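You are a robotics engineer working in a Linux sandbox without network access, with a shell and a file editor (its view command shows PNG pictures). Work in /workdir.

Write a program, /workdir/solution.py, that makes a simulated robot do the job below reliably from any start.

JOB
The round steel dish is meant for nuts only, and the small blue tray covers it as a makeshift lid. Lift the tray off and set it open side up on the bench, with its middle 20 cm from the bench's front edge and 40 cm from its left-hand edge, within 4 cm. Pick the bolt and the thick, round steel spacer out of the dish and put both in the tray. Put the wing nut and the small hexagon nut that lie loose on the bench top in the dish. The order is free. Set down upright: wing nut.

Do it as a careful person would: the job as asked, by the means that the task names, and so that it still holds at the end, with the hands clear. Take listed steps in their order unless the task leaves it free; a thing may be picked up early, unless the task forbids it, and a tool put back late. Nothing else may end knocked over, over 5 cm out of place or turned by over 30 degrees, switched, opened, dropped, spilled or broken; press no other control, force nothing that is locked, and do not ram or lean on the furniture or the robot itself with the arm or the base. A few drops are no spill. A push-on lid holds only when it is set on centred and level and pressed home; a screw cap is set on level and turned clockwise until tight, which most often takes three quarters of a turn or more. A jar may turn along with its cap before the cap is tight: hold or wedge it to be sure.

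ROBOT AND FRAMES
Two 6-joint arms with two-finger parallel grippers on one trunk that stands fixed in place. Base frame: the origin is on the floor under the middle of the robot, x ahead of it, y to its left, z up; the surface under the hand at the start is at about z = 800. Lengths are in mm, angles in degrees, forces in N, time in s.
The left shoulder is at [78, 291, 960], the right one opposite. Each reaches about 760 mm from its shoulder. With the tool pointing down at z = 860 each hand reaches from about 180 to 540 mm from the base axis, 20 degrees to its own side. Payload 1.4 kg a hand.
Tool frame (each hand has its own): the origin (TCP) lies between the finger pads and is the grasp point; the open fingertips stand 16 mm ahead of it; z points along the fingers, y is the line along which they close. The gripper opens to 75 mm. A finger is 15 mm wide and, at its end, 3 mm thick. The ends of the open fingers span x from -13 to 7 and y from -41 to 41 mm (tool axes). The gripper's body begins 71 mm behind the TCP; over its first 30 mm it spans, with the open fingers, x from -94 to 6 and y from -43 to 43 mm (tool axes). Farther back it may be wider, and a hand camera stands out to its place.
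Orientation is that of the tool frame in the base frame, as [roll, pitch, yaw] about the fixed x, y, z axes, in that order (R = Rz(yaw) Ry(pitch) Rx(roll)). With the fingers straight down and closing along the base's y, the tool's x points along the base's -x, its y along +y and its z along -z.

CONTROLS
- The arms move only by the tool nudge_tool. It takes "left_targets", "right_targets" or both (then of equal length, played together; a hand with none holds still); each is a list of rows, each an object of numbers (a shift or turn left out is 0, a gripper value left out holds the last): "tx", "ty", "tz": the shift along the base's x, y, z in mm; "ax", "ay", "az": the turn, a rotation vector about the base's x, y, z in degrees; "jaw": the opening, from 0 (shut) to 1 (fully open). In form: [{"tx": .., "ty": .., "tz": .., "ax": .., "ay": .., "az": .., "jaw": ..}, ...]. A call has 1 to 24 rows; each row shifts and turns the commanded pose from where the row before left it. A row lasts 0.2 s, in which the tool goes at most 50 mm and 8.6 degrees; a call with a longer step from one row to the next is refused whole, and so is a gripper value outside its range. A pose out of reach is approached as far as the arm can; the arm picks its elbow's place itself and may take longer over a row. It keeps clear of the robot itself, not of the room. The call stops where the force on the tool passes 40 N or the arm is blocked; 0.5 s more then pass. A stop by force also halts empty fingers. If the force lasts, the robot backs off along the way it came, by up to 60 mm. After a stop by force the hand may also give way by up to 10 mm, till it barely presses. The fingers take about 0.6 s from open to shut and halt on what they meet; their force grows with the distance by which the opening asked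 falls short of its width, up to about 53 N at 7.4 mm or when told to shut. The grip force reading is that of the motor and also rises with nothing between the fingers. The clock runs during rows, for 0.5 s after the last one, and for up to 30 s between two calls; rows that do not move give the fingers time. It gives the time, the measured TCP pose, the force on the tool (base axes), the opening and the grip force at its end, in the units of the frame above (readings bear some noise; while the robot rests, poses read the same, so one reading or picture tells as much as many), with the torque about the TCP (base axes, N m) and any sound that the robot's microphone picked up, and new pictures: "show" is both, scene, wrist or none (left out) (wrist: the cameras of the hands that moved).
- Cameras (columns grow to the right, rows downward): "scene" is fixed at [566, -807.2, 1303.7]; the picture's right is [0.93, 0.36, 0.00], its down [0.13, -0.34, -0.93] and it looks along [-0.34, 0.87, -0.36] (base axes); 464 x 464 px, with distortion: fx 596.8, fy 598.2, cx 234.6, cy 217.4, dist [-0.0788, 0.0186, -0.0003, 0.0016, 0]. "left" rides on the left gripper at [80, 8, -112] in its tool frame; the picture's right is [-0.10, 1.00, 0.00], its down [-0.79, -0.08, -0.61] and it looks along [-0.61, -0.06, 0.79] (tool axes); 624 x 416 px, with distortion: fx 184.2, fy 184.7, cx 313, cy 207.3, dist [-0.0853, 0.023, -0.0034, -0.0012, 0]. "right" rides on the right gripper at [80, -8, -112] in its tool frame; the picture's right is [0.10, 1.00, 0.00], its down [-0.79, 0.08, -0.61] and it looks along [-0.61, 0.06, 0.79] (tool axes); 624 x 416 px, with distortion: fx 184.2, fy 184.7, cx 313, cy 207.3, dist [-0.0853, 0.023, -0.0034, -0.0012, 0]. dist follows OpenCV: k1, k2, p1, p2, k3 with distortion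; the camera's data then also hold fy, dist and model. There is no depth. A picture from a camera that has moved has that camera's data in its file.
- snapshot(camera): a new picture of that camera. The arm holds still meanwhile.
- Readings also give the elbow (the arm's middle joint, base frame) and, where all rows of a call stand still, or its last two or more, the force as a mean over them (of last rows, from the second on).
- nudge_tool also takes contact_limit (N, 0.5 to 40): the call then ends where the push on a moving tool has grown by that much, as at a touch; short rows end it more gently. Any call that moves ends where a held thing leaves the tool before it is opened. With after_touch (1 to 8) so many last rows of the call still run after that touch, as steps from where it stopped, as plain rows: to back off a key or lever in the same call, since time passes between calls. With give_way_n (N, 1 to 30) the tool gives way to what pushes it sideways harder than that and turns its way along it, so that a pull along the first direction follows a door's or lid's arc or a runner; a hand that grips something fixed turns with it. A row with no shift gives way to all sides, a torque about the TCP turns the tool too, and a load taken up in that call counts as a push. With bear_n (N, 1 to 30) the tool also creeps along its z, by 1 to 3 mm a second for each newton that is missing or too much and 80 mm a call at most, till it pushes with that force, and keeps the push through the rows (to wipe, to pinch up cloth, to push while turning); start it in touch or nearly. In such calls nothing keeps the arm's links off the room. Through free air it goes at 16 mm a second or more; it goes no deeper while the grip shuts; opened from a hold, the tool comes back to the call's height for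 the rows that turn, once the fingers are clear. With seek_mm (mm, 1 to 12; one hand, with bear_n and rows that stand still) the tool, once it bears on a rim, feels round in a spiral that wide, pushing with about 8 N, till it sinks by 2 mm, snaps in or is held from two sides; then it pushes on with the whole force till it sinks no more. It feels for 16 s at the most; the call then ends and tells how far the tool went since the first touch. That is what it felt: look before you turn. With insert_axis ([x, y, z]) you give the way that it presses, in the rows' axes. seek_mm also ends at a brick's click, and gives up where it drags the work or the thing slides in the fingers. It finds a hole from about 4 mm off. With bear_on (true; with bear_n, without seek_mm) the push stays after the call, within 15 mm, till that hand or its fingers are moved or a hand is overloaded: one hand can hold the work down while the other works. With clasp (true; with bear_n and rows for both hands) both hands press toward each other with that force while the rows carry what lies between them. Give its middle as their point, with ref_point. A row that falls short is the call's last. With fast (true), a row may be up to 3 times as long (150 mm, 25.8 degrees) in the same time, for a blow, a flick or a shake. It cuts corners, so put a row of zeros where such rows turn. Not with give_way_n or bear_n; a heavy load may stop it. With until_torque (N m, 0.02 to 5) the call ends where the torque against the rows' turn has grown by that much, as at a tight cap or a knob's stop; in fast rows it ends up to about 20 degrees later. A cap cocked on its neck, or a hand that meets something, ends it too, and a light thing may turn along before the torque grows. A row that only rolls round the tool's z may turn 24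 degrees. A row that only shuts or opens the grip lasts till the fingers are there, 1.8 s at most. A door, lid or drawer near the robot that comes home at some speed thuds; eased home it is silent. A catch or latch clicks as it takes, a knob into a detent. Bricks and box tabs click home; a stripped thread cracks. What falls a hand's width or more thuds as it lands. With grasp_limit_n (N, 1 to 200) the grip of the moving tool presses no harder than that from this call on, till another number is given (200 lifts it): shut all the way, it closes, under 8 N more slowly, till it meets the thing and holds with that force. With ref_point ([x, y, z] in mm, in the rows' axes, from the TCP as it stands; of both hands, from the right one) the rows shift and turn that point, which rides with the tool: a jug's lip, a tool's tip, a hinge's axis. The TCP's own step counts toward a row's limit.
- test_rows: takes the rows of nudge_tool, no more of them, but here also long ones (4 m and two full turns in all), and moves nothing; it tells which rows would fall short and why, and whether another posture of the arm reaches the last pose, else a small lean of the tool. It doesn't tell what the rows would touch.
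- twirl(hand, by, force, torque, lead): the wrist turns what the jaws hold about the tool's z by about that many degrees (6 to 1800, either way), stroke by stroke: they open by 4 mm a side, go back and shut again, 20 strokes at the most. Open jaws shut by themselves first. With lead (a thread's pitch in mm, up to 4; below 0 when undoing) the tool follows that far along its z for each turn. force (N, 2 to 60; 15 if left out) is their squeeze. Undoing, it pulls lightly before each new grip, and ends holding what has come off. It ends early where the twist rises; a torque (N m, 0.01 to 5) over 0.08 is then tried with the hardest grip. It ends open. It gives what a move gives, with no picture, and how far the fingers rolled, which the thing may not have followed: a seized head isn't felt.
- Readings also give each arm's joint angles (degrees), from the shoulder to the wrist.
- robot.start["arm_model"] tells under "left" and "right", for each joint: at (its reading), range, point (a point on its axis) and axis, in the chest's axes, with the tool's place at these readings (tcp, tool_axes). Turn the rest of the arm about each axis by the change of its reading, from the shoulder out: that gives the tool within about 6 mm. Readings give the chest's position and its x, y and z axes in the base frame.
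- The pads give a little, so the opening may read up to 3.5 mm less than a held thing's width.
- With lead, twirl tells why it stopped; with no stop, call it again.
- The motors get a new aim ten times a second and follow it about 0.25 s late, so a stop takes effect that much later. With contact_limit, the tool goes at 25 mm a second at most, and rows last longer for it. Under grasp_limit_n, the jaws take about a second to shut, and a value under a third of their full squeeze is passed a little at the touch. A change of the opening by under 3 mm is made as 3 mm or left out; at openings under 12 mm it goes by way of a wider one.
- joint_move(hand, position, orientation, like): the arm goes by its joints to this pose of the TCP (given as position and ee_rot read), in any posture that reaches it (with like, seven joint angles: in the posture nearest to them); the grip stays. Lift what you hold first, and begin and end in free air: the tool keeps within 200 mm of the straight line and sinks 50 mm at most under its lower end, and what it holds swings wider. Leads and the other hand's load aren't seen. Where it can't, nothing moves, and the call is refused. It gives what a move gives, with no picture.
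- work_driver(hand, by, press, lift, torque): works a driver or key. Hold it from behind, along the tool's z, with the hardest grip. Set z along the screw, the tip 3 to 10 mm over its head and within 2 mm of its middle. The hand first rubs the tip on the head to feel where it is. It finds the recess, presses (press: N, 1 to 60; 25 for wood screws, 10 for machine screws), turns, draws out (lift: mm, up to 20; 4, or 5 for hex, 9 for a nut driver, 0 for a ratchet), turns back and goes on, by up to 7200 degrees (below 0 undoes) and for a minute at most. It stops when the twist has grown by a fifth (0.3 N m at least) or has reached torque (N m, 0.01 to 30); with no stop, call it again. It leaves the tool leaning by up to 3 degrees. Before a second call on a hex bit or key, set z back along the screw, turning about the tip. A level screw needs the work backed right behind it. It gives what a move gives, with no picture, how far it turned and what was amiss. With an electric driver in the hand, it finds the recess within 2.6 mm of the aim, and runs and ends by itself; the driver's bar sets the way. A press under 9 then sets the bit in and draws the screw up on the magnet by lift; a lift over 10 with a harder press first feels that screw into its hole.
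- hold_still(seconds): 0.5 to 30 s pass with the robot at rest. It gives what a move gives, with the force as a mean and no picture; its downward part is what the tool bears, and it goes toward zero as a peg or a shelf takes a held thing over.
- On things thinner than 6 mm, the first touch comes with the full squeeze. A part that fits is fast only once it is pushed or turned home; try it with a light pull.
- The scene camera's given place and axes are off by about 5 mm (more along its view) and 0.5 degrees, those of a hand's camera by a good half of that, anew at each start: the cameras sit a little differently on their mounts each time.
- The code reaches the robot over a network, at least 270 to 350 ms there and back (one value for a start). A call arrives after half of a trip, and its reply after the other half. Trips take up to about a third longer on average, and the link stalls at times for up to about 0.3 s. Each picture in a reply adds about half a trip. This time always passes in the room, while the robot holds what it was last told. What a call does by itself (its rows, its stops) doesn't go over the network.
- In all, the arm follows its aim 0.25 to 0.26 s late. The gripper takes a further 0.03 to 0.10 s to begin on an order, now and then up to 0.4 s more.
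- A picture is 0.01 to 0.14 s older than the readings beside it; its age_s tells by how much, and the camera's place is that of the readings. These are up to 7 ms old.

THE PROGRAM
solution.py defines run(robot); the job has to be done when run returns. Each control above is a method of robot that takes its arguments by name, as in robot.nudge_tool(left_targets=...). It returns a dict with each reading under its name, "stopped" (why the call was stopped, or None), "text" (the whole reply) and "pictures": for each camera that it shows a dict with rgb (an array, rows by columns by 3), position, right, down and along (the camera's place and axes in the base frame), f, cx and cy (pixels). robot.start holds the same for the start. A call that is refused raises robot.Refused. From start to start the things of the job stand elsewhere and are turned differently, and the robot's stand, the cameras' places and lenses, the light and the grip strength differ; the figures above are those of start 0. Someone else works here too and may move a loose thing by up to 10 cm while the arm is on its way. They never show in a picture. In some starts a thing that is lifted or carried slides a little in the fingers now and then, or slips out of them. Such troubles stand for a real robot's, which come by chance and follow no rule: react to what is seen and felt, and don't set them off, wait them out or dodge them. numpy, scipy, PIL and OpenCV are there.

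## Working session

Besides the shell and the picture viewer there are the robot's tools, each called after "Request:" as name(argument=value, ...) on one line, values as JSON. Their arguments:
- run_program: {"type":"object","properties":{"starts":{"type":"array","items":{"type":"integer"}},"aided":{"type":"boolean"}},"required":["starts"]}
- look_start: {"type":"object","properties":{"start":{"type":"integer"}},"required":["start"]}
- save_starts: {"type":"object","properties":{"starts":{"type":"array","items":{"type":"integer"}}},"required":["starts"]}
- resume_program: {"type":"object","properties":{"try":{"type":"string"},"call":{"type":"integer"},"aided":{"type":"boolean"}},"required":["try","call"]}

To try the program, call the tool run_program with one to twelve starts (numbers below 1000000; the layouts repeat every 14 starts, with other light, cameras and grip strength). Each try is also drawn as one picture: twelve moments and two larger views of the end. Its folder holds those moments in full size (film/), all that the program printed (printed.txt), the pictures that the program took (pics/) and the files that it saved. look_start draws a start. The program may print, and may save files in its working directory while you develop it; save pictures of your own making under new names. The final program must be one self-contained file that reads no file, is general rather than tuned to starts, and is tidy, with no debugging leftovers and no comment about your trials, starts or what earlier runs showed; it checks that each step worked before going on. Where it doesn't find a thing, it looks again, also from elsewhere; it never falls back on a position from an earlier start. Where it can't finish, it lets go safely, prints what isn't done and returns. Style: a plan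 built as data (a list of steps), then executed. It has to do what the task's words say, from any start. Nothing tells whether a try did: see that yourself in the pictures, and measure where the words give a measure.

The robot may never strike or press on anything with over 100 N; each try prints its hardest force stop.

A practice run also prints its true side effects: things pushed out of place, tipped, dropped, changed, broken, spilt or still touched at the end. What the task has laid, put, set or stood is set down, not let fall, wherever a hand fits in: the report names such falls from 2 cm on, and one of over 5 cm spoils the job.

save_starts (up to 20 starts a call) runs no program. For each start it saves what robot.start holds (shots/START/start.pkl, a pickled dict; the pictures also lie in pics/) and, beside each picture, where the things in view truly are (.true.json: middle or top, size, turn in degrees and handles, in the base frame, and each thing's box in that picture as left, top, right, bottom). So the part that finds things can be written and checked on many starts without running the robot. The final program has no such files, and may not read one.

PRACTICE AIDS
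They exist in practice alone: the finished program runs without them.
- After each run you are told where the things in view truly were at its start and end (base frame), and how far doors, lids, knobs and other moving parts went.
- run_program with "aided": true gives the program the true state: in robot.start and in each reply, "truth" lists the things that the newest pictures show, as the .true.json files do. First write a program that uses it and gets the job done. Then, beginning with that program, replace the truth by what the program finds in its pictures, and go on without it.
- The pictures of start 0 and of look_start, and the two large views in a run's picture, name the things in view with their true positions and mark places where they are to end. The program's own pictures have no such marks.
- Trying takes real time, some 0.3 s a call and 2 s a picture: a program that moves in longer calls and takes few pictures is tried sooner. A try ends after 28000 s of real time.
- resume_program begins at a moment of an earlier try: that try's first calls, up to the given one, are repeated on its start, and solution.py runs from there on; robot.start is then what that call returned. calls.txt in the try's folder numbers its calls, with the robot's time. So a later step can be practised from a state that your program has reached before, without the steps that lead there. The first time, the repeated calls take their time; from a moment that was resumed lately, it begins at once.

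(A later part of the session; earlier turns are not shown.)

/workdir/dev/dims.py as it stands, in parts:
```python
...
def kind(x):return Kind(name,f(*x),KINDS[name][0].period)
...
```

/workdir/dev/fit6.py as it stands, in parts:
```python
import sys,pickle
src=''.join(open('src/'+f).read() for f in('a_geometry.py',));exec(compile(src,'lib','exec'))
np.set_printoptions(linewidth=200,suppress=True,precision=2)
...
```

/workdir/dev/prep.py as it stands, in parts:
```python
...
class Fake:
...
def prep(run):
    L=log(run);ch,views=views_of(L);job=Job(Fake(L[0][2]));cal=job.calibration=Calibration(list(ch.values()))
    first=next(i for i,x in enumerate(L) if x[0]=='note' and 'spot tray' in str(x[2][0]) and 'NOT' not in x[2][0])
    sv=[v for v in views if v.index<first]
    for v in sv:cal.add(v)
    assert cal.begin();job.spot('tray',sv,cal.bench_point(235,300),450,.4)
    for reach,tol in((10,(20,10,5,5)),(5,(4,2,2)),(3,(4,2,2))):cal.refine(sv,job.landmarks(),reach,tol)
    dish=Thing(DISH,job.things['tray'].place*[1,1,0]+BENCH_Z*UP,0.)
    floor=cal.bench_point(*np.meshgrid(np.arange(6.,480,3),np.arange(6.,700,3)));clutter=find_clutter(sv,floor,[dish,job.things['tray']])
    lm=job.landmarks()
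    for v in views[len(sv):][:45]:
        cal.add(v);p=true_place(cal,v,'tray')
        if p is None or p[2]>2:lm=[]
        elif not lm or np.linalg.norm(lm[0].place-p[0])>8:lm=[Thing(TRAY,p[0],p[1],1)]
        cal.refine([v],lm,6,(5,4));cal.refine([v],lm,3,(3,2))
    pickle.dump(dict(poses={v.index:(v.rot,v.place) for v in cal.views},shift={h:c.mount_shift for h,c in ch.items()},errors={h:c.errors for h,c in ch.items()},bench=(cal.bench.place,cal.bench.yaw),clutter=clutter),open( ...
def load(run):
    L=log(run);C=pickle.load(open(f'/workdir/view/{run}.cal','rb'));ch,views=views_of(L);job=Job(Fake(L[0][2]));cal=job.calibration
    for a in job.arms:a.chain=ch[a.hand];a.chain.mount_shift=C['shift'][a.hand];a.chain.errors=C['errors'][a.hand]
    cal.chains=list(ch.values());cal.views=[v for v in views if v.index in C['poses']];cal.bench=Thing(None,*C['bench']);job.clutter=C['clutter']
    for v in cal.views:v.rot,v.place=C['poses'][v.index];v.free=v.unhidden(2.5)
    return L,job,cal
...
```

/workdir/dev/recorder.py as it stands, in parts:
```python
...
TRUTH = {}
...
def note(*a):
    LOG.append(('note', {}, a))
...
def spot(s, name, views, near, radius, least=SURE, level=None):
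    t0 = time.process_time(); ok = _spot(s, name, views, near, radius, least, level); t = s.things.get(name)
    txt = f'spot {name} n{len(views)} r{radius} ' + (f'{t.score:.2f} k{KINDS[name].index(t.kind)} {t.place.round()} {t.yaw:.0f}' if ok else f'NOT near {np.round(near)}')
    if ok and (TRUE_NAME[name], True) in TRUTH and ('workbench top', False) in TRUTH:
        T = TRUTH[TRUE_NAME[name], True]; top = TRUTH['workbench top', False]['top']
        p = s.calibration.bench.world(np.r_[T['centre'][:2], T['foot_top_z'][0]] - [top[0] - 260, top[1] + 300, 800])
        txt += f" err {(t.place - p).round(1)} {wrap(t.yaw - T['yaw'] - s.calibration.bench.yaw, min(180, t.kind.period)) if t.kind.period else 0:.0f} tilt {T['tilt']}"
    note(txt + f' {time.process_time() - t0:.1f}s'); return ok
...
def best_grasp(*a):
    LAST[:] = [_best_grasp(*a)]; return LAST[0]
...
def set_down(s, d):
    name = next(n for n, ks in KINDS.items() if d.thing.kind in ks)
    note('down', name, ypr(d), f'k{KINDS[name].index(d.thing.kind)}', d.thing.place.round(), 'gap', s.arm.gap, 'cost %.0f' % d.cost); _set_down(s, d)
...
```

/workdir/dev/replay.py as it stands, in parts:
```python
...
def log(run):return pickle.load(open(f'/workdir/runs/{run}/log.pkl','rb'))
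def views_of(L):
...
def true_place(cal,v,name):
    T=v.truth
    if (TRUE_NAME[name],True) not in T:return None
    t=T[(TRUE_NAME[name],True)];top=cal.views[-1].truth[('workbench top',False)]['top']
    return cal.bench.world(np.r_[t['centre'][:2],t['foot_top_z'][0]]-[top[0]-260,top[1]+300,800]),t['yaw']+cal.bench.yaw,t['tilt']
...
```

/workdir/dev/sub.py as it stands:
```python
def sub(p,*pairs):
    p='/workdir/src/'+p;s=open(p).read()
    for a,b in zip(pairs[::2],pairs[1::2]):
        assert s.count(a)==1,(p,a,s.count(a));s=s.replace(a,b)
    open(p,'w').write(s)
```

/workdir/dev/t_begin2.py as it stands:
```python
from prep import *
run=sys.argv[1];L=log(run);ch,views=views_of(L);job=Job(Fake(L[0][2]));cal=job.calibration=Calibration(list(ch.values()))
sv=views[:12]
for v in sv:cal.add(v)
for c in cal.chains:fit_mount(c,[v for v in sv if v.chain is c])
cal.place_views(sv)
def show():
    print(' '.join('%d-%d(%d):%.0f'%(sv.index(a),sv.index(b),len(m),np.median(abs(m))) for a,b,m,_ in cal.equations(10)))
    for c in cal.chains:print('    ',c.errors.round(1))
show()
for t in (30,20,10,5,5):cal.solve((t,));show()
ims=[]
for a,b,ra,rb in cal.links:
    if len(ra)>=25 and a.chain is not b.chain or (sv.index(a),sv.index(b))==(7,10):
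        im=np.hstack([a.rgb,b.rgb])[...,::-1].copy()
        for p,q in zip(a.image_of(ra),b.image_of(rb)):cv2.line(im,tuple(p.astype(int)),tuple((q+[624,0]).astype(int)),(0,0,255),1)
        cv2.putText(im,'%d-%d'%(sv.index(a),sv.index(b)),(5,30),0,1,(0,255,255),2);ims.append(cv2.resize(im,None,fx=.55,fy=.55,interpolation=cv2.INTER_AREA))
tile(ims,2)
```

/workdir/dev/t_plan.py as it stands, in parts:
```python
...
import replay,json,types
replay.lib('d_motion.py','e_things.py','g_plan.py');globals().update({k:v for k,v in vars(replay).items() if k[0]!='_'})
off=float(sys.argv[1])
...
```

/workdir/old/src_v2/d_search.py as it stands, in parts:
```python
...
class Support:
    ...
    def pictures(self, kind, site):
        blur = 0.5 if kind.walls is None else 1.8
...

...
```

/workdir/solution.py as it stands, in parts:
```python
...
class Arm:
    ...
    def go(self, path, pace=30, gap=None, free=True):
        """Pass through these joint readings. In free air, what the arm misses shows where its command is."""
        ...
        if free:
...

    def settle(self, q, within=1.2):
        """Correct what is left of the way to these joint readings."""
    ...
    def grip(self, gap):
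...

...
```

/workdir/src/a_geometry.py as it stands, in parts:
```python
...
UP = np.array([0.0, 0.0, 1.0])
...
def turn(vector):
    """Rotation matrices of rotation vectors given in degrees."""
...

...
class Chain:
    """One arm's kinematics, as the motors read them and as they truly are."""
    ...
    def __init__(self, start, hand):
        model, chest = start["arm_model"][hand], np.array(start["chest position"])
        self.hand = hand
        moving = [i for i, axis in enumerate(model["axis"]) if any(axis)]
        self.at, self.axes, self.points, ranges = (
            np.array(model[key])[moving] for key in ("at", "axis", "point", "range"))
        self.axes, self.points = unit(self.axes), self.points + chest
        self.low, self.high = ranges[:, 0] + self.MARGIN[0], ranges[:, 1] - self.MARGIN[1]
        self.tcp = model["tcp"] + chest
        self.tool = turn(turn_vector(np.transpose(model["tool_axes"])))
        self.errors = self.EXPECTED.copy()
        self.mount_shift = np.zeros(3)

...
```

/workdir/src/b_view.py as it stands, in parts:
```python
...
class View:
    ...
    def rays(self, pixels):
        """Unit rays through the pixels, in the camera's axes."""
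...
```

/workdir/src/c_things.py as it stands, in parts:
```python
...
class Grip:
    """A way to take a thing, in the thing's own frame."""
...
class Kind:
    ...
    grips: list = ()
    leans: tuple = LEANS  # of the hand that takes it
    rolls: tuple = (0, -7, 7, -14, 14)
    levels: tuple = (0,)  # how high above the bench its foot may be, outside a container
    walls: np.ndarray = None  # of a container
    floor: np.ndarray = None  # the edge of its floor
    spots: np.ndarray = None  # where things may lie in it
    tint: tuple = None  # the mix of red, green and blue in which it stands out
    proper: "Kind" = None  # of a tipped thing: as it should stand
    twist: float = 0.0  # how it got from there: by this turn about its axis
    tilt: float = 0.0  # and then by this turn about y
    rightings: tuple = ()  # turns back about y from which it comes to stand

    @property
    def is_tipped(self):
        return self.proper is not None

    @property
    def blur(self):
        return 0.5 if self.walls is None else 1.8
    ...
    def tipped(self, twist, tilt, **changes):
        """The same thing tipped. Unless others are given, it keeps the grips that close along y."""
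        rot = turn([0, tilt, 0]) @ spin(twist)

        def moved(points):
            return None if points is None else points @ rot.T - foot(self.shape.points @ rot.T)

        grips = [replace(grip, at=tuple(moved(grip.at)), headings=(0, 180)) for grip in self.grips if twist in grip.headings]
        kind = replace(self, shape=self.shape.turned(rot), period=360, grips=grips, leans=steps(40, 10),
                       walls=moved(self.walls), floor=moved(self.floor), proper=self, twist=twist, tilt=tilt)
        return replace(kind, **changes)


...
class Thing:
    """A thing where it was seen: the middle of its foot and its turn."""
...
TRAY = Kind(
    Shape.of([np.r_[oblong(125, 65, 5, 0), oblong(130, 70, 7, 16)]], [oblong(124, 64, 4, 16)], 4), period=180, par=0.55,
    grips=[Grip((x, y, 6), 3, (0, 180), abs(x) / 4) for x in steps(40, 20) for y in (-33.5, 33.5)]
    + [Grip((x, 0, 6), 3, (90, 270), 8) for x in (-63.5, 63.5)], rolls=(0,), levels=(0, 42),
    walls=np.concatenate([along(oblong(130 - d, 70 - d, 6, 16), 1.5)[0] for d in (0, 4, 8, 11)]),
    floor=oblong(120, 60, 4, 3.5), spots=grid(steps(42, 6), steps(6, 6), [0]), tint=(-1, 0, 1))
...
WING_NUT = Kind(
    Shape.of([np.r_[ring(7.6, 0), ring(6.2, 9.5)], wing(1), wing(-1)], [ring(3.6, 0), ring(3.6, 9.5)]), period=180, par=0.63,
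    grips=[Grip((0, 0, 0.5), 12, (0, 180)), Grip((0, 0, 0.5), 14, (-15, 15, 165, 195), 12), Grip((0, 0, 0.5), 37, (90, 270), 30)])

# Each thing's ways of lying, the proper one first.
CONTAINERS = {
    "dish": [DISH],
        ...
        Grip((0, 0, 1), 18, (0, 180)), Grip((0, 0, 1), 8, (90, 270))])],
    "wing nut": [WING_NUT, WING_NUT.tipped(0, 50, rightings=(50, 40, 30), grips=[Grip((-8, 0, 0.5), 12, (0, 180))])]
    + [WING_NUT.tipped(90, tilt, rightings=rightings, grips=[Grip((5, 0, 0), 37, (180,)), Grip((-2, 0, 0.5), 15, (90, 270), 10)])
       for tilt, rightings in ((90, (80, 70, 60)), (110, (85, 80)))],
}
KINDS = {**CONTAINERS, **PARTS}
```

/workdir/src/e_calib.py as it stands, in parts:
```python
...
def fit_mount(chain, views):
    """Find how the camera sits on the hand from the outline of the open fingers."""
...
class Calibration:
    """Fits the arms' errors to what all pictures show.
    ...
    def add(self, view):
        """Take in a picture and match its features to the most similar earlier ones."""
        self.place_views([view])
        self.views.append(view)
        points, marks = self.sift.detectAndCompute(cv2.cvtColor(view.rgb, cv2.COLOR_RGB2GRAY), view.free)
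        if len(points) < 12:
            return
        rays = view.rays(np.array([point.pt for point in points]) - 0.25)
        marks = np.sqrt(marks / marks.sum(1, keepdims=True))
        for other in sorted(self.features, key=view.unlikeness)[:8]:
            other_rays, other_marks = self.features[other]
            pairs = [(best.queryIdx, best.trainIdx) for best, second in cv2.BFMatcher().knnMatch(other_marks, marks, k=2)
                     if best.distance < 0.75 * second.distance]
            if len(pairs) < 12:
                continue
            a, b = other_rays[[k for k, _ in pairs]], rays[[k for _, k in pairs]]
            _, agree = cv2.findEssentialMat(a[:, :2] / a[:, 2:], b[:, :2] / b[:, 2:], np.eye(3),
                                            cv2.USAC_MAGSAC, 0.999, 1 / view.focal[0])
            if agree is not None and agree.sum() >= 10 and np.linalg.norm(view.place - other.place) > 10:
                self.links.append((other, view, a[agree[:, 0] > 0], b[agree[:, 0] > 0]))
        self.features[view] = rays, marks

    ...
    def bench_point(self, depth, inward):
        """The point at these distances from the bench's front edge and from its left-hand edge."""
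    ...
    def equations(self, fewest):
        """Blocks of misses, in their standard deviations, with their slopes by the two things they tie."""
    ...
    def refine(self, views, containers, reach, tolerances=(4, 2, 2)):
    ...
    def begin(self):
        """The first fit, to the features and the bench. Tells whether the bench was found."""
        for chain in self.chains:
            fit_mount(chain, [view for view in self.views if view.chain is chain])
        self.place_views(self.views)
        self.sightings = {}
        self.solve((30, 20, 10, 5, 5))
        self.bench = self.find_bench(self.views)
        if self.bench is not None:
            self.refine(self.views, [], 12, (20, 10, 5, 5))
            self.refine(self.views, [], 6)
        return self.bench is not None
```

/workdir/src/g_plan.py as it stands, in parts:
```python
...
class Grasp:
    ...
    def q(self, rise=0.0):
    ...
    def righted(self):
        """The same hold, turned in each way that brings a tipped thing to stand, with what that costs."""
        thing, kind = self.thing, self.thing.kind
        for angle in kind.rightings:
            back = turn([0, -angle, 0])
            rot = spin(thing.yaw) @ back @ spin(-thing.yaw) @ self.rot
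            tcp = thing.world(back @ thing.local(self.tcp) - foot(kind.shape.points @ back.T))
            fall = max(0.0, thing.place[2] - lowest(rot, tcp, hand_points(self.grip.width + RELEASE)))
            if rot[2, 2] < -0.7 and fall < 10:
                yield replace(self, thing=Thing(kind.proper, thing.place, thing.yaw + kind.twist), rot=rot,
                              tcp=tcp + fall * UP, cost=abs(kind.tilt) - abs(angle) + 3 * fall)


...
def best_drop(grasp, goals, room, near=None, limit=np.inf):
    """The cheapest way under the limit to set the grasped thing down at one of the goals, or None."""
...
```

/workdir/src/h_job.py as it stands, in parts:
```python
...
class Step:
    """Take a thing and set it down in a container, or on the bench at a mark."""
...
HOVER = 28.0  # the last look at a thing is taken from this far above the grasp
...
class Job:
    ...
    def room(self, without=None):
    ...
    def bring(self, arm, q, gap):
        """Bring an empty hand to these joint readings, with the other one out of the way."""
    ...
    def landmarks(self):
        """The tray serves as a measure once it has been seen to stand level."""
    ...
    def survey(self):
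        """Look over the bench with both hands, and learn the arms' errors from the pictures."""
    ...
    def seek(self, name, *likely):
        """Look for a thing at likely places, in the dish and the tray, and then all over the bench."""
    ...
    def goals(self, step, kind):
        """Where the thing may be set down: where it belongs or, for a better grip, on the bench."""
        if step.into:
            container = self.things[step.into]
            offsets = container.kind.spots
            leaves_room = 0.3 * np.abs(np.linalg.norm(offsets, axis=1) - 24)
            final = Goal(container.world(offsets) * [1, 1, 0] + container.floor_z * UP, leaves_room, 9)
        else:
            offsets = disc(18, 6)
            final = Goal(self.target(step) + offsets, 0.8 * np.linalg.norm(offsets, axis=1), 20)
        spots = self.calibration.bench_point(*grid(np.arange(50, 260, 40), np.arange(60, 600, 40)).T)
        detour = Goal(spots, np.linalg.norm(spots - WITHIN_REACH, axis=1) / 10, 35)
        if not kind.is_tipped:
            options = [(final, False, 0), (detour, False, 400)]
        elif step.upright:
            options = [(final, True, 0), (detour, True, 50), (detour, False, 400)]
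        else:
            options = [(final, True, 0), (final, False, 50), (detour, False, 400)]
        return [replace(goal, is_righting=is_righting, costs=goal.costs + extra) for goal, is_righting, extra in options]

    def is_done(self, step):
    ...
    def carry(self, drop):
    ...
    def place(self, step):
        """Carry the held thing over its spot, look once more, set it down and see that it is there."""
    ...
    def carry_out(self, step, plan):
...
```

View /workdir/view/sheet.png

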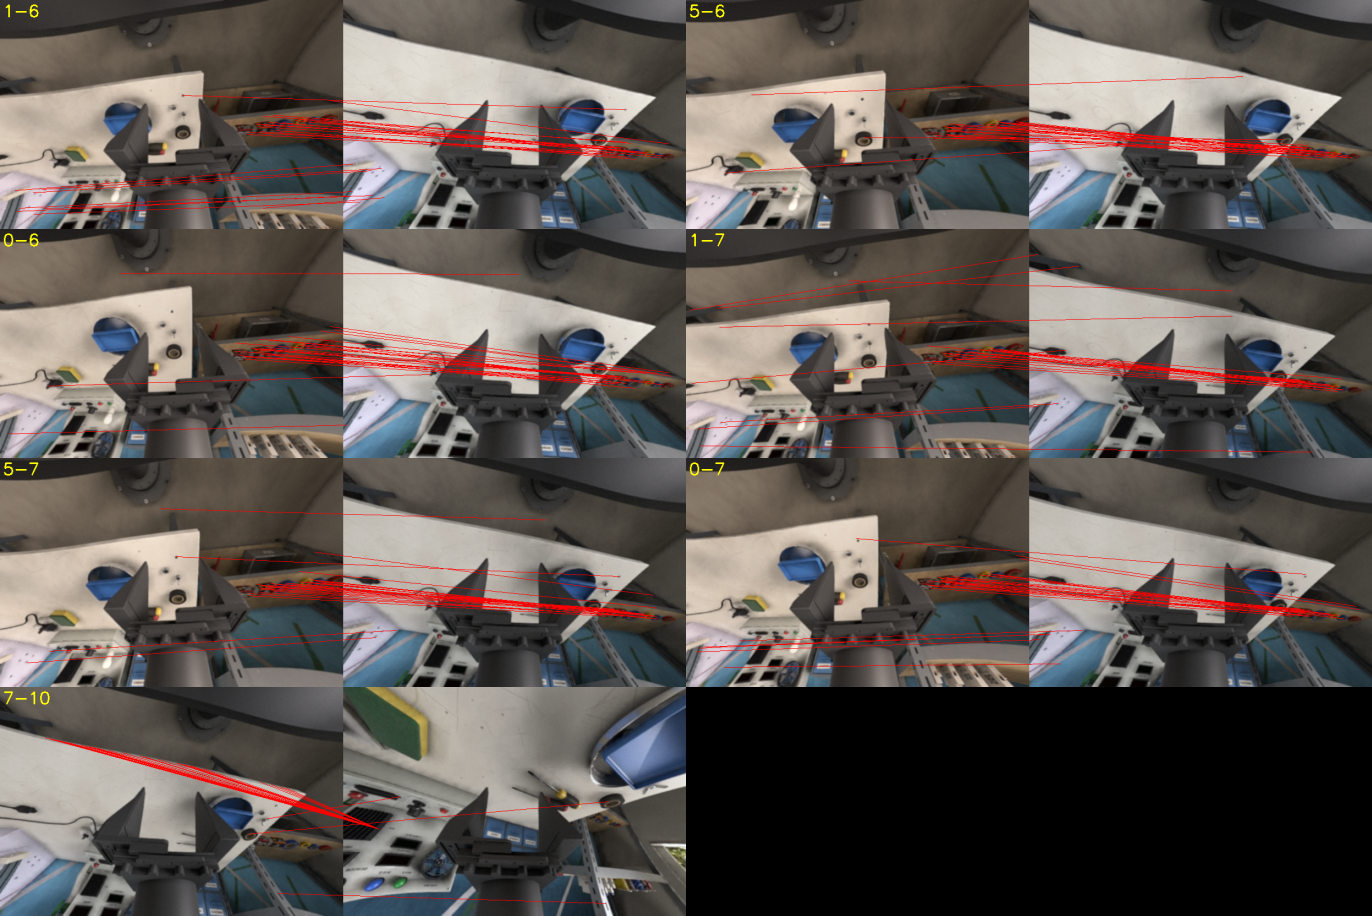

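```bash
cd /workdir/dev && export OMP_NUM_THREADS=1 OPENBLAS_NUM_THREADS=1 && python3 - <<'EOF'
from sub import sub
sub('e_calib.py',
'''            pairs = [(best.queryIdx, best.trainIdx) for best, second in cv2.BFMatcher().knnMatch(other_marks, marks, k=2)
                     if best.distance < 0.75 * second.distance]
''','''            likeness = other_marks @ marks.T
            best, second = np.argsort(-likeness, axis=1)[:, :2].T
            rows = np.arange(len(best))
            is_clear = 1 - likeness[rows, best] < 0.56 * (1 - likeness[rows, second])
            pairs = rows[is_clear & (likeness.argmax(0)[best] == rows)]
''',
'''other_rays[[k for k, _ in pairs]], rays[[k for _, k in pairs]]''','''other_rays[pairs], rays[best[pairs]]''',
'''"""Take in a picture and match its features to the most similar earlier ones."""''','''"""Take in a picture and match its features, one to one, to the most similar earlier pictures."""''')
EOF
python3 t_begin2.py 019_start77 | awk 'NR<=3 || NR>15'
cat > t_begin3.py <<'EOF'
from prep import *
from multiprocessing import Pool
def one(run):
    L=log(run);L=L[:[i for i,x in enumerate(L) if x[0]=='snapshot'][11]+1];ch,sv=views_of(L);job=Job(Fake(L[0][2]));cal=job.calibration=Calibration(list(ch.values()))
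    for v in sv:cal.add(v)
    prior={(a,b):np.median(abs(m)) for a,b,m,_ in cal.equations(10)}
    ok=cal.begin();E=np.array([c.errors for c in cal.chains])
    if not ok:return run+' NO BENCH'
    f=job.spot('tray',sv,cal.bench_point(235,300),450,.3)
    if not f:return run+' NO TRAY'
    t=job.things['tray'];p0=t.place.copy()
    for reach,tol in((10,(20,10,5,5)),(5,(4,2,2)),(3,(4,2,2))):cal.refine(sv,job.landmarks(),reach,tol)
    E2=np.array([c.errors for c in cal.chains]);post={(a,b):(np.median(abs(m)),len(m)) for a,b,m,_ in cal.equations(10) if (a,b) in prior}
    good=[k for k in post if post[k][0]<4];bad=[k for k in post if post[k][0]>=4]
    T=sv[-1].truth;top=T[('workbench top',False)]['top']
    return '%s %.2f cor %s yaw %.1f tray %s dE %.1f maxz %.1f good %d big %d cross %d maxprior %d bad %s'%(run[:3]+run[9:],t.score,(cal.bench.place[:2]-[top[0]-260,top[1]+300]).round(),cal.bench.yaw,(t.place-true_place(cal,sv[-1],'tray')[0])[:2].round(),abs(E2-E)[:,:6].max(),(abs(E2-Chain.EXPECTED)/Chain.SPREAD).max(),len(good),sum(post[k][1]>=25 for k in good),sum(k[0].chain is not k[1].chain and post[k][1]>=25 for k in good),max(prior[k] for k in good),[(post[k][1],int(post[k][0])) for k in bad])
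if __name__=='__main__':
    runs={}
    for p in sorted(glob.glob('/workdir/runs/0[1-9]*/log.pkl')):
        r=p.split('/')[-2]
        if int(r[:3])>=int(sys.argv[1]):runs[r[4:]]=r
    with Pool(2) as P:print('\n'.join(P.map(one,sorted(runs.values()),1)))
EOF
time python3 t_begin3.py 12
```

```text
0-1(139):1 1-5(131):0 0-5(93):0 1-6(29):41 5-6(24):39 0-6(25):44 4-6(13):25 6-7(126):2 1-7(27):44 5-7(21):43 0-7(23):46 7-11(75):1 6-11(57):2 1-11(14):22 5-11(18):43 0-11(13):46
     [ 0.  -0.3  0.   0.   0.   0.   0.   0.   2.   0.   0.   0.   0.3  0.2  1.3]
     [ 0.  -0.3  0.   0.   0.   0.   0.   0.   2.   0.   0.   0.   0.3  0.2  1.3]
0-1(139):0 1-5(131):0 0-5(93):0 1-6(29):0 5-6(24):1 0-6(25):0 4-6(13):4 6-7(126):0 1-7(27):0 5-7(21):0 0-7(23):0 7-11(75):1 6-11(57):0 1-11(14):1 5-11(18):1 0-11(13):1
     [ 0.1 -0.4 -0.   1.   0.1 -1.1  0.4  0.2 -0.7 -0.  -0.   0.   0.3  0.2  1.3]
     [ 0.2 -0.3  0.1  4.3  1.3 -4.9 -0.4 -0.2  4.7  0.1 -0.  -0.   0.3  0.2  1.3]
01228 1.30 cor [4. 2.] yaw -0.7 tray [-1.  1.] dE 0.4 maxz 1.1 good 16 big 6 cross 0 maxprior 22 bad []
01229 1.07 cor [-1. -0.] yaw 0.1 tray [-0.  0.] dE 0.4 maxz 1.0 good 19 big 9 cross 3 maxprior 12 bad [(10, 31)]
01330 1.10 cor [1. 1.] yaw -0.2 tray [-0. -0.] dE 0.4 maxz 1.7 good 14 big 6 cross 0 maxprior 33 bad []
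01332 0.79 cor [0. 0.] yaw -0.0 tray [-1.  0.] dE 0.3 maxz 0.9 good 16 big 6 cross 0 maxprior 12 bad []
01333 0.87 cor [ 1. -0.] yaw -0.0 tray [-1.  2.] dE 2.7 maxz 1.3 good 15 big 6 cross 0 maxprior 35 bad []
01334 1.22 cor [ 2. -1.] yaw -0.3 tray [-1.  1.] dE 0.6 maxz 1.4 good 18 big 6 cross 0 maxprior 28 bad []
01336 1.25 cor [ 0. -3.] yaw 0.1 tray [-2.  2.] dE 0.3 maxz 1.0 good 16 big 7 cross 1 maxprior 11 bad []
01337 1.27 cor [2. 2.] yaw -0.3 tray [-1.  1.] dE 0.1 maxz 1.0 good 16 big 6 cross 0 maxprior 20 bad [(10, 42), (12, 4)]
01338 1.23 cor [ 1. -1.] yaw -0.2 tray [-1.  2.] dE 0.4 maxz 2.1 good 13 big 6 cross 0 maxprior 5 bad [(10, 5)]
01339 1.18 cor [ 1. -0.] yaw -0.3 tray [-2.  2.] dE 0.3 maxz 1.5 good 17 big 6 cross 0 maxprior 24 bad []
01340 1.08 cor [ 1. -4.] yaw -0.0 tray [-2.  4.] dE 0.6 maxz 1.1 good 14 big 6 cross 0 maxprior 7 bad []
01341 1.13 cor [ 3. -3.] yaw -0.5 tray [-2.  3.] dE 0.3 maxz 1.0 good 14 big 8 cross 2 maxprior 23 bad []
01431 1.17 cor [ 0. -2.] yaw -0.2 tray [-1.  2.] dE 0.5 maxz 1.3 good 17 big 7 cross 1 maxprior 6 bad []
01435 0.98 cor [-0. -1.] yaw -0.2 tray [-1.  1.] dE 0.4 maxz 1.4 good 17 big 6 cross 0 maxprior 43 bad []
01442 1.29 cor [ 3. -1.] yaw -0.5 tray [-1.  3.] dE 0.3 maxz 1.2 good 18 big 6 cross 0 maxprior 22 bad [(10, 33)]
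01443 1.06 cor [-1.  0.] yaw 0.2 tray [ 0. -0.] dE 0.3 maxz 1.5 good 20 big 7 cross 1 maxprior 13 bad []
01444 1.13 cor [ 0. -1.] yaw 0.1 tray [-1.  0.] dE 0.5 maxz 1.6 good 13 big 6 cross 0 maxprior 34 bad []
01445 1.29 cor [0. 1.] yaw -0.2 tray [-0. -0.] dE 0.2 maxz 1.3 good 13 big 6 cross 0 maxprior 16 bad []
01446 0.76 cor [1. 0.] yaw -0.1 tray [-1.  0.] dE 0.2 maxz 1.2 good 13 big 6 cross 0 maxprior 11 bad []
01447 1.13 cor [ 1. -1.] yaw 0.0 tray [-1.  1.] dE 0.6 maxz 1.5 good 15 big 6 cross 0 maxprior 35 bad [(10, 21)]
01448 1.24 cor [ 1. -2.] yaw -0.1 tray [-1.  2.] dE 0.4 maxz 1.6 good 17 big 7 cross 1 maxprior 32 bad []
01449 0.89 cor [0. 0.] yaw -0.2 tray [-0.  1.] dE 0.4 maxz 1.5 good 18 big 7 cross 1 maxprior 47 bad [(11, 36), (10, 35)]
01550 1.08 cor [ 0. -4.] yaw 0.1 tray [-2.  2.] dE 0.2 maxz 1.0 good 15 big 7 cross 1 maxprior 2 bad [(11, 82)]
01551 1.25 cor [ 2. -2.] yaw -0.4 tray [-2.  2.] dE 0.3 maxz 1.3 good 16 big 7 cross 1 maxprior 30 bad []
01552 1.28 cor [1. 1.] yaw -0.3 tray [-0.  2.] dE 0.4 maxz 2.1 good 17 big 6 cross 0 maxprior 39 bad []
01553 1.07 cor [1. 1.] yaw -0.2 tray [-2.  1.] dE 0.5 maxz 1.4 good 16 big 6 cross 0 maxprior 24 bad []
01554 1.11 cor [ 0. -2.] yaw 0.0 tray [-3.  2.] dE 1.4 maxz 4.4 good 14 big 6 cross 0 maxprior 11 bad []
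01555 1.13 cor [ 3. -2.] yaw -0.5 tray [-2.  3.] dE 0.3 maxz 1.0 good 16 big 7 cross 1 maxprior 21 bad []
01556 1.16 cor [3. 0.] yaw -0.6 tray [-1.  2.] dE 3.0 maxz 1.2 good 11 big 6 cross 0 maxprior 22 bad []
01557 0.92 cor [-1. -0.] yaw 0.1 tray [-0.  0.] dE 0.4 maxz 0.9 good 17 big 9 cross 3 maxprior 11 bad [(10, 87)]
01658 0.94 cor [1. 0.] yaw -0.0 tray [-0.  0.] dE 0.5 maxz 1.6 good 17 big 6 cross 0 maxprior 37 bad []
01659 1.11 cor [0. 0.] yaw -0.1 tray [-1.  1.] dE 0.5 maxz 1.4 good 20 big 8 cross 2 maxprior 17 bad []
01660 0.95 cor [1. 0.] yaw -0.1 tray [-1.  1.] dE 0.4 maxz 1.0 good 15 big 6 cross 0 maxprior 12 bad []
01661 1.15 cor [ 0. -0.] yaw -0.1 tray [-2.  2.] dE 0.5 maxz 1.2 good 16 big 6 cross 0 maxprior 31 bad []
01662 1.26 cor [ 2. -2.] yaw -0.2 tray [-1.  2.] dE 0.3 maxz 0.9 good 18 big 8 cross 2 maxprior 29 bad [(10, 7)]
01663 0.98 cor [ 1. -1.] yaw -0.3 tray [-1.  1.] dE 0.5 maxz 1.4 good 18 big 7 cross 1 maxprior 45 bad []
01664 1.11 cor [ 1. -5.] yaw 0.0 tray [-3.  3.] dE 0.3 maxz 1.1 good 16 big 6 cross 0 maxprior 3 bad []
01665 1.24 cor [2. 0.] yaw -0.3 tray [-0.  1.] dE 0.3 maxz 1.4 good 17 big 7 cross 1 maxprior 24 bad []
01666 1.08 cor [1. 0.] yaw -0.2 tray [0. 1.] dE 0.3 maxz 2.0 good 16 big 6 cross 0 maxprior 52 bad []
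01667 0.83 cor [ 0. -1.] yaw -0.2 tray [-3.  2.] dE 1.7 maxz 3.5 good 12 big 6 cross 0 maxprior 39 bad []
01768 1.25 cor [ 1. -3.] yaw -0.1 tray [-1.  3.] dE 0.3 maxz 0.8 good 14 big 6 cross 0 maxprior 10 bad []
01769 1.16 cor [ 3. -2.] yaw -0.6 tray [-1.  3.] dE 0.3 maxz 1.1 good 17 big 8 cross 2 maxprior 21 bad []
01770 1.24 cor [ 4. -0.] yaw -0.9 tray [-2.  3.] dE 0.6 maxz 1.1 good 15 big 6 cross 0 maxprior 20 bad [(10, 7)]
01771 0.93 cor [-1. -0.] yaw 0.1 tray [-0.  0.] dE 0.3 maxz 0.9 good 19 big 8 cross 2 maxprior 12 bad [(10, 39)]
01772 1.03 cor [2. 1.] yaw -0.1 tray [-0. -1.] dE 0.2 maxz 1.6 good 8 big 6 cross 0 maxprior 31 bad []
01773 1.16 cor [0. 0.] yaw -0.0 tray [-0.  0.] dE 0.3 maxz 1.6 good 15 big 6 cross 0 maxprior 5 bad []
01774 1.17 cor [1. 0.] yaw -0.0 tray [-1.  1.] dE 0.4 maxz 1.2 good 18 big 6 cross 0 maxprior 13 bad [(10, 4)]
01775 0.99 cor [ 1. -3.] yaw -0.1 tray [-3.  4.] dE 0.2 maxz 1.3 good 18 big 6 cross 0 maxprior 37 bad []
01976 1.15 cor [3. 0.] yaw -0.4 tray [-1.  2.] dE 0.7 maxz 1.2 good 16 big 7 cross 0 maxprior 31 bad []
01977 1.10 cor [-0.  1.] yaw -0.2 tray [-0.  1.] dE 0.3 maxz 1.5 good 16 big 9 cross 3 maxprior 46 bad []
01978 0.99 cor [ 1. -3.] yaw 0.0 tray [-2.  3.] dE 0.3 maxz 1.0 good 15 big 7 cross 1 maxprior 10 bad []
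01979 1.21 cor [1. 0.] yaw -0.3 tray [-0.  0.] dE 0.2 maxz 1.1 good 18 big 6 cross 0 maxprior 21 bad []
real	2m42.275s
user	4m50.827s
sys	0m8.157s
```

```bash
cd /workdir/dev && export OMP_NUM_THREADS=1 OPENBLAS_NUM_THREADS=1 && cat > t_begin4.py <<'EOF'
from prep import *
for run in sys.argv[1:]:
    L=log(run);L=L[:[i for i,x in enumerate(L) if x[0]=='snapshot'][11]+1];ch,sv=views_of(L);job=Job(Fake(L[0][2]));cal=job.calibration=Calibration(list(ch.values()))
    for v in sv:cal.add(v)
    cal.begin();print(run)
    def show():
        for c in cal.chains:print('    ',c.errors.round(1),c.mount_shift.round(1))
    show();job.spot('tray',sv,cal.bench_point(235,300),450,.3)
    for reach,tol in((10,(20,10,5,5)),(5,(4,2,2)),(3,(4,2,2))):cal.refine(sv,job.landmarks(),reach,tol)
    show();print(' '.join('%d-%s(%d):%.1f'%(sv.index(a),sv.index(b) if b in sv else 'B' if b is cal.bench else 'T',len(m),np.median(abs(m))) for a,b,m,_ in cal.equations(10)))
    print(np.array([abs(v.slack/cal.SLACK).max() for v in sv]).round(1))
    if os.path.exists(f'/workdir/view/{run}.cal'):
        for e in pickle.load(open(f'/workdir/view/{run}.cal','rb'))['errors'].values():print('  late',e.round(1))
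EOF
python3 t_begin4.py 015_start54 016_start67 015_start56
```

```text
015_start54
     [-0.5 -0.5  0.1  0.9 -0.2  1.2 -1.3 -3.1  0.2  0.1  0.1  0.1  0.1  0.1  1. ] [-1.7  0.1  2.1]
     [-0.6 -0.4 -0.2  2.5 -4.   0.6  1.3  3.1 -8.7  1.5 -1.1  0.   0.3  0.2  1.5] [-0.3  0.1  0.4]
     [-0.4 -0.5 -0.   0.6 -0.6  1.3 -1.  -2.  -1.5  0.2 -0.   0.2  0.2  0.1  1.6] [-1.7  0.1  2.1]
     [-0.4 -0.4 -0.1  1.6 -2.6  0.9  1.   2.  -1.5  1.3  0.1  0.1  0.3  0.2  1.7] [-0.3  0.1  0.4]
0-1(161):0.3 2-4(10):1.1 1-5(139):0.4 0-5(119):0.3 5-6(14):0.5 0-6(10):1.4 6-7(119):0.3 1-7(19):0.4 5-7(20):0.4 0-7(14):0.5 7-11(43):0.4 6-11(41):0.3 1-11(10):0.8 5-11(10):2.0 0-B(51):0.1 0-T(37):0.4 1-B(52):0.1 1-T(53):0.3 2-B(29):0.3 2-T(65):0.2 3-B(36):0.1 3-T(78):0.4 4-B(6):0.3 4-T(107):0.3 5-B(47):0.1 5-T(23):0.1 6-B(80):0.1 6-T(71):0.3 7-B(90):0.1 7-T(37):0.2 8-B(9):2.3 9-B(9):0.1 9-T(82):0.2 10-B(19):0.4 10-T(105):0.2 11-B(73):0.2 11-T(52):0.2
[1.5 0.4 1.5 0.6 1.6 0.6 1.1 1.1 1.7 0.7 0.6 1. ]
  late [-0.3 -0.4  0.   0.5 -0.9  2.1  0.4 -3.4  0.1  0.1  0.1  1.1  0.4  0.   1. ]
  late [-0.3 -0.1  0.2  2.1 -1.1  1.6 -0.4  3.4  4.  -0.1  0.   0.   0.5  0.2  0.3]
016_start67
     [-0.7 -0.1 -0.  -2.8 -1.2  2.6  0.5 -0.1  1.6  0.1  0.   0.   0.4  0.3  2. ] [-1.7 -1.   0.4]
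     [ -0.7  -0.5  -0.1   2.5  -4.   -4.6  -0.5   0.1 -10.7   1.   -0.3  -0.1   0.3   0.3   1.4] [ 0.5 -2.1 -2.9]
     [-0.5 -0.5 -0.  -3.  -2.7  2.9  0.8 -0.8 -1.4 -0.1 -0.1  0.   0.2  0.1  1.4] [-1.7 -1.   0.4]
     [-0.4 -0.2 -0.   1.6 -2.3 -4.5 -0.8  0.8 -1.4  1.   0.8  0.1  0.3  0.2  1.6] [ 0.5 -2.1 -2.9]
0-1(156):0.2 1-5(125):0.3 0-5(125):0.4 5-6(14):0.3 0-6(13):0.5 6-7(108):0.3 1-7(11):1.0 5-7(20):0.4 0-7(12):0.4 4-9(10):0.8 7-11(46):0.5 6-11(63):0.3 0-B(50):0.1 0-T(52):0.3 1-B(35):0.1 1-T(43):0.4 2-B(28):0.1 2-T(64):0.4 3-B(34):0.2 3-T(109):0.2 4-B(9):0.4 4-T(105):0.4 5-B(40):0.2 5-T(25):0.3 6-B(75):0.2 6-T(36):0.6 7-B(79):0.2 8-B(13):0.6 9-T(90):0.2 10-B(21):0.3 10-T(84):0.3 11-B(66):0.1
[0.9 0.8 0.8 1.  0.9 0.6 1.8 1.3 2.8 1.3 0.7 0.7]
  late [-0.5 -0.2 -0.1 -2.9 -2.4  3.1  1.4 -0.5  1.2 -0.1  0.1  0.1  0.2  0.1  1.4]
  late [-0.4 -0.7 -0.3  3.1 -1.6 -4.7 -1.3  0.5 -2.6 -0.1  0.5 -0.1  0.4  0.1  2.6]
015_start56
     [-0.  -0.3 -0.2 -0.9 -3.   0.7  7.9 -1.3 -0.4  0.3  0.5 -0.1  0.4  0.2  1.9] [-3.3 -0.9  1.8]
     [ 0.7 -1.8 -0.8  1.5  4.4  4.1 -7.9  1.3  0.6 -0.   0.4  0.1  0.1  0.1  1.4] [-1.4  2.6  1.9]
     [-0.1 -0.4 -0.1 -0.8 -1.7  0.9  2.4 -0.7  0.3  0.1  0.4 -0.2  0.2  0.2  1.6] [-3.3 -0.9  1.8]
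     [ 0.1 -0.1 -0.3 -1.5  2.7  2.6 -2.4  0.7  3.2 -0.1  0.   0.1  0.4  0.2  1.4] [-1.4  2.6  1.9]
0-1(127):0.2 2-4(12):0.9 1-5(108):0.4 0-5(90):0.3 1-6(13):0.4 6-7(129):0.3 1-7(14):0.4 0-7(11):0.7 7-11(74):0.4 6-11(61):0.3 1-11(10):0.6 0-B(61):0.1 0-T(103):0.2 1-B(72):0.1 1-T(92):0.4 2-B(30):0.1 2-T(85):0.2 3-B(35):0.1 3-T(82):0.1 4-B(6):0.2 5-B(54):0.1 5-T(90):0.2 6-B(61):0.2 6-T(99):0.4 7-B(83):0.2 7-T(96):0.4 8-B(27):0.1 9-B(8):0.3 9-T(13):0.4 10-B(15):0.1 11-B(63):0.2 11-T(104):0.4
[1.3 0.7 0.7 2.  0.6 1.1 1.2 0.9 0.1 1.1 0.2 1.1]
  late [-0.2 -0.8  0.2 -0.7 -1.9  1.1  2.3 -0.2 -0.4 -0.2  0.5  0.1  0.5  0.1  1.7]
  late [ 0.   0.1 -0.5 -1.4  2.7  2.5 -2.2  0.2  4.1 -0.1  0.  -0.2  0.5  0.   0.8]
```

```bash
cd /workdir/dev && export OMP_NUM_THREADS=1 OPENBLAS_NUM_THREADS=1 && python3 notes.py 019_start77 'wing' | tail -5 | cut -c1-140; python3 notes.py 019_start79 'wing' | sed -n 4,9p | cut -c1-140; python3 - <<'EOF'
from sub import sub
sub('e_calib.py',
'''        """The first fit, to the features and the bench. Tells whether the bench was found."""
        for chain in self.chains:
            fit_mount(chain, [view for view in self.views if view.chain is chain])
''','''        """A fresh fit to the features and the bench. Tells whether it found the bench and is plausible."""
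        for view in self.views:
            view.slack = np.zeros(6)
        for chain in self.chains:
            chain.errors = Chain.EXPECTED
            fit_mount(chain, [view for view in self.views if view.chain is chain])
''',
'''        if self.bench is not None:
            self.refine(self.views, [], 12, (20, 10, 5, 5))
            self.refine(self.views, [], 6)
        return self.bench is not None
''','''        if self.bench is None:
            return False
        self.refine(self.views, [], 12, (20, 10, 5, 5))
        self.refine(self.views, [], 6)
        return all(np.all(np.abs(chain.errors - Chain.EXPECTED) < 8 * Chain.SPREAD) for chain in self.chains)
''')
sub('a_geometry.py','self.errors = self.EXPECTED.copy()','self.errors = self.EXPECTED')
sub('c_things.py',
'''    "wing nut": [WING_NUT, WING_NUT.tipped(0, 50, rightings=(50, 40, 30), grips=[Grip((-8, 0, 0.5), 12, (0, 180))])]
    + [WING_NUT.tipped(90, tilt, rightings=rightings, grips=[Grip((5, 0, 0), 37, (180,)), Grip((-2, 0, 0.5), 15, (90, 270), 10)])
       for tilt, rightings in ((90, (80, 70, 60)), (110, (85, 80)))],
''','''    "wing nut": [WING_NUT, WING_NUT.tipped(0, 50, rightings=(50, 40, 30), grips=[Grip((-8, 0, 0.5), 12, (0, 180))]),
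                 FLAT_WING_NUT, FLAT_WING_NUT.tipped(0, 22, rightings=(22,), grips=FLAT_WING_NUT.grips)],
''',
'''
# Each thing's ways''','''FLAT_WING_NUT = WING_NUT.tipped(90, 90, rightings=(80, 70), grips=[
    Grip((5.5, 0, 0), 37, (0, 180)), Grip((-2, 0, 0.5), 11, (90, 270), 60)])

# Each thing's ways''',
'''    proper: "Kind" = None  # of a tipped thing: as it should stand
''','''    better: "Kind" = None  # of a tipped thing: how it lies once it is turned back
''',
'return self.proper is not None','return self.better is not None','proper=self,','better=self,',
'turns back about y from which it comes to stand','turns back about y that are enough to get it there')
sub('g_plan.py','Thing(kind.proper,','Thing(kind.better,','that brings a tipped thing to stand,','that sets a tipped thing up,',
'''cost=abs(kind.tilt) - abs(angle) + 3 * fall''','''cost=2 * (abs(kind.tilt) - abs(angle)) + 3 * fall''')
sub('h_job.py','''[(final, True, 0), (detour, True, 50), (detour, False, 400)]''','''[(detour, True, 0), (final, True, 200), (detour, False, 400)]''',
'(final, False, 50)','(final, False, 80)')
EOF
cat > wing_only.py <<'EOF'


def work(s, plan):
    s.survey(); step = Step('wing nut', mark=(90, 480), upright=True)
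    rng = np.random.default_rng(int(abs(s.arms[0].q).sum() * 1e4))
    for n in range(3):
        t = s.things['wing nut']
        k = replace(WING_NUT, grips=[Grip((0, 0, 11), 37, (90, 270))], leans=(-35, 35), rolls=(0,)); KINDS['wing nut'].append(k)
        s.things['wing nut'] = replace(t, kind=k); grasp = best_grasp(s.arms, s.things['wing nut'], s.goals(step, k), s.room('wing nut')); KINDS['wing nut'].pop()
        g = replace(grasp, thing=t); s.bring(g.arm, g.q(HOVER), g.gap); s.arm.settle(g.q(HOVER - 5)); s.arm.go([g.q(0)], pace=4, free=False); s.arm.grip(0)
        s.held = g; del s.things['wing nut']; s.arm.go([g.q(20)], pace=5)
        goal = s.goals(step, WING_NUT)[1]; goal.costs = goal.costs - 400 + rng.uniform(0, 30, len(goal.costs))
        r = max((turn(sign * 75 * g.rot[:, 1]) for sign in (1, -1)), key=lambda r: -(r @ g.rot)[2, 2])
        d = best_drop(replace(g, rot=r @ g.rot, tcp=t.place + 14 * UP + r @ (g.tcp - t.place - 10 * UP)), [goal], s.room())
        s.carry(d); s.set_down(d); s.seek('wing nut', d.thing.place)
        note('LANDED wing nut', TRUTH['wing nut', True]['centre'], TRUTH['wing nut', True]['tilt'])
        s.carry_out(step, plan)
        note('RESULT wing nut', TRUTH['wing nut', True]['centre'], TRUTH['wing nut', True]['tilt'])
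        if not s.is_done(step): break
Job.work = work
EOF
cd ..; cat src/*.py dev/recorder.py dev/wing_only.py > solution.py; python3 -m py_compile solution.py
```

```text
397 spot wing nut n1 r18 0.76 k3 [406 161 800] 180 err [1.6 0.3 4 ] -88 tilt 114 1.0s
404 pick wing nut left [-0 40 -0] k3 [5 0 0] open 57 gap 36.4 cost 29
408 down wing nut [50 -40 -0] k0 [393 14 814] gap 36.4 cost 50
414 spot wing nut n1 r18 0.74 k0 [384  0 814] 93 err [5.6 2.4 4 ] -30 tilt 114 0.8s
415 RESULT wing nut [380.0, -3.0, 819.0] 114
70 pick wing nut left [-82 -0  0] k0 [0 0 0.5] open 32 gap 11.4 cost 0
72 down wing nut [-12 -0 -50] k0 [476 12 814] gap 11.4 cost 6
85 spot wing nut n2 r170 NOT near [476 12 814] 13.1s
94 spot wing nut n3 r170 NOT near [460  4 800] 19.7s
102 spot wing nut n2 r170 NOT near [441 -191 800] 12.3s
109 spot wing nut n2 r170 NOT near [341 111 800] 8.3s
```

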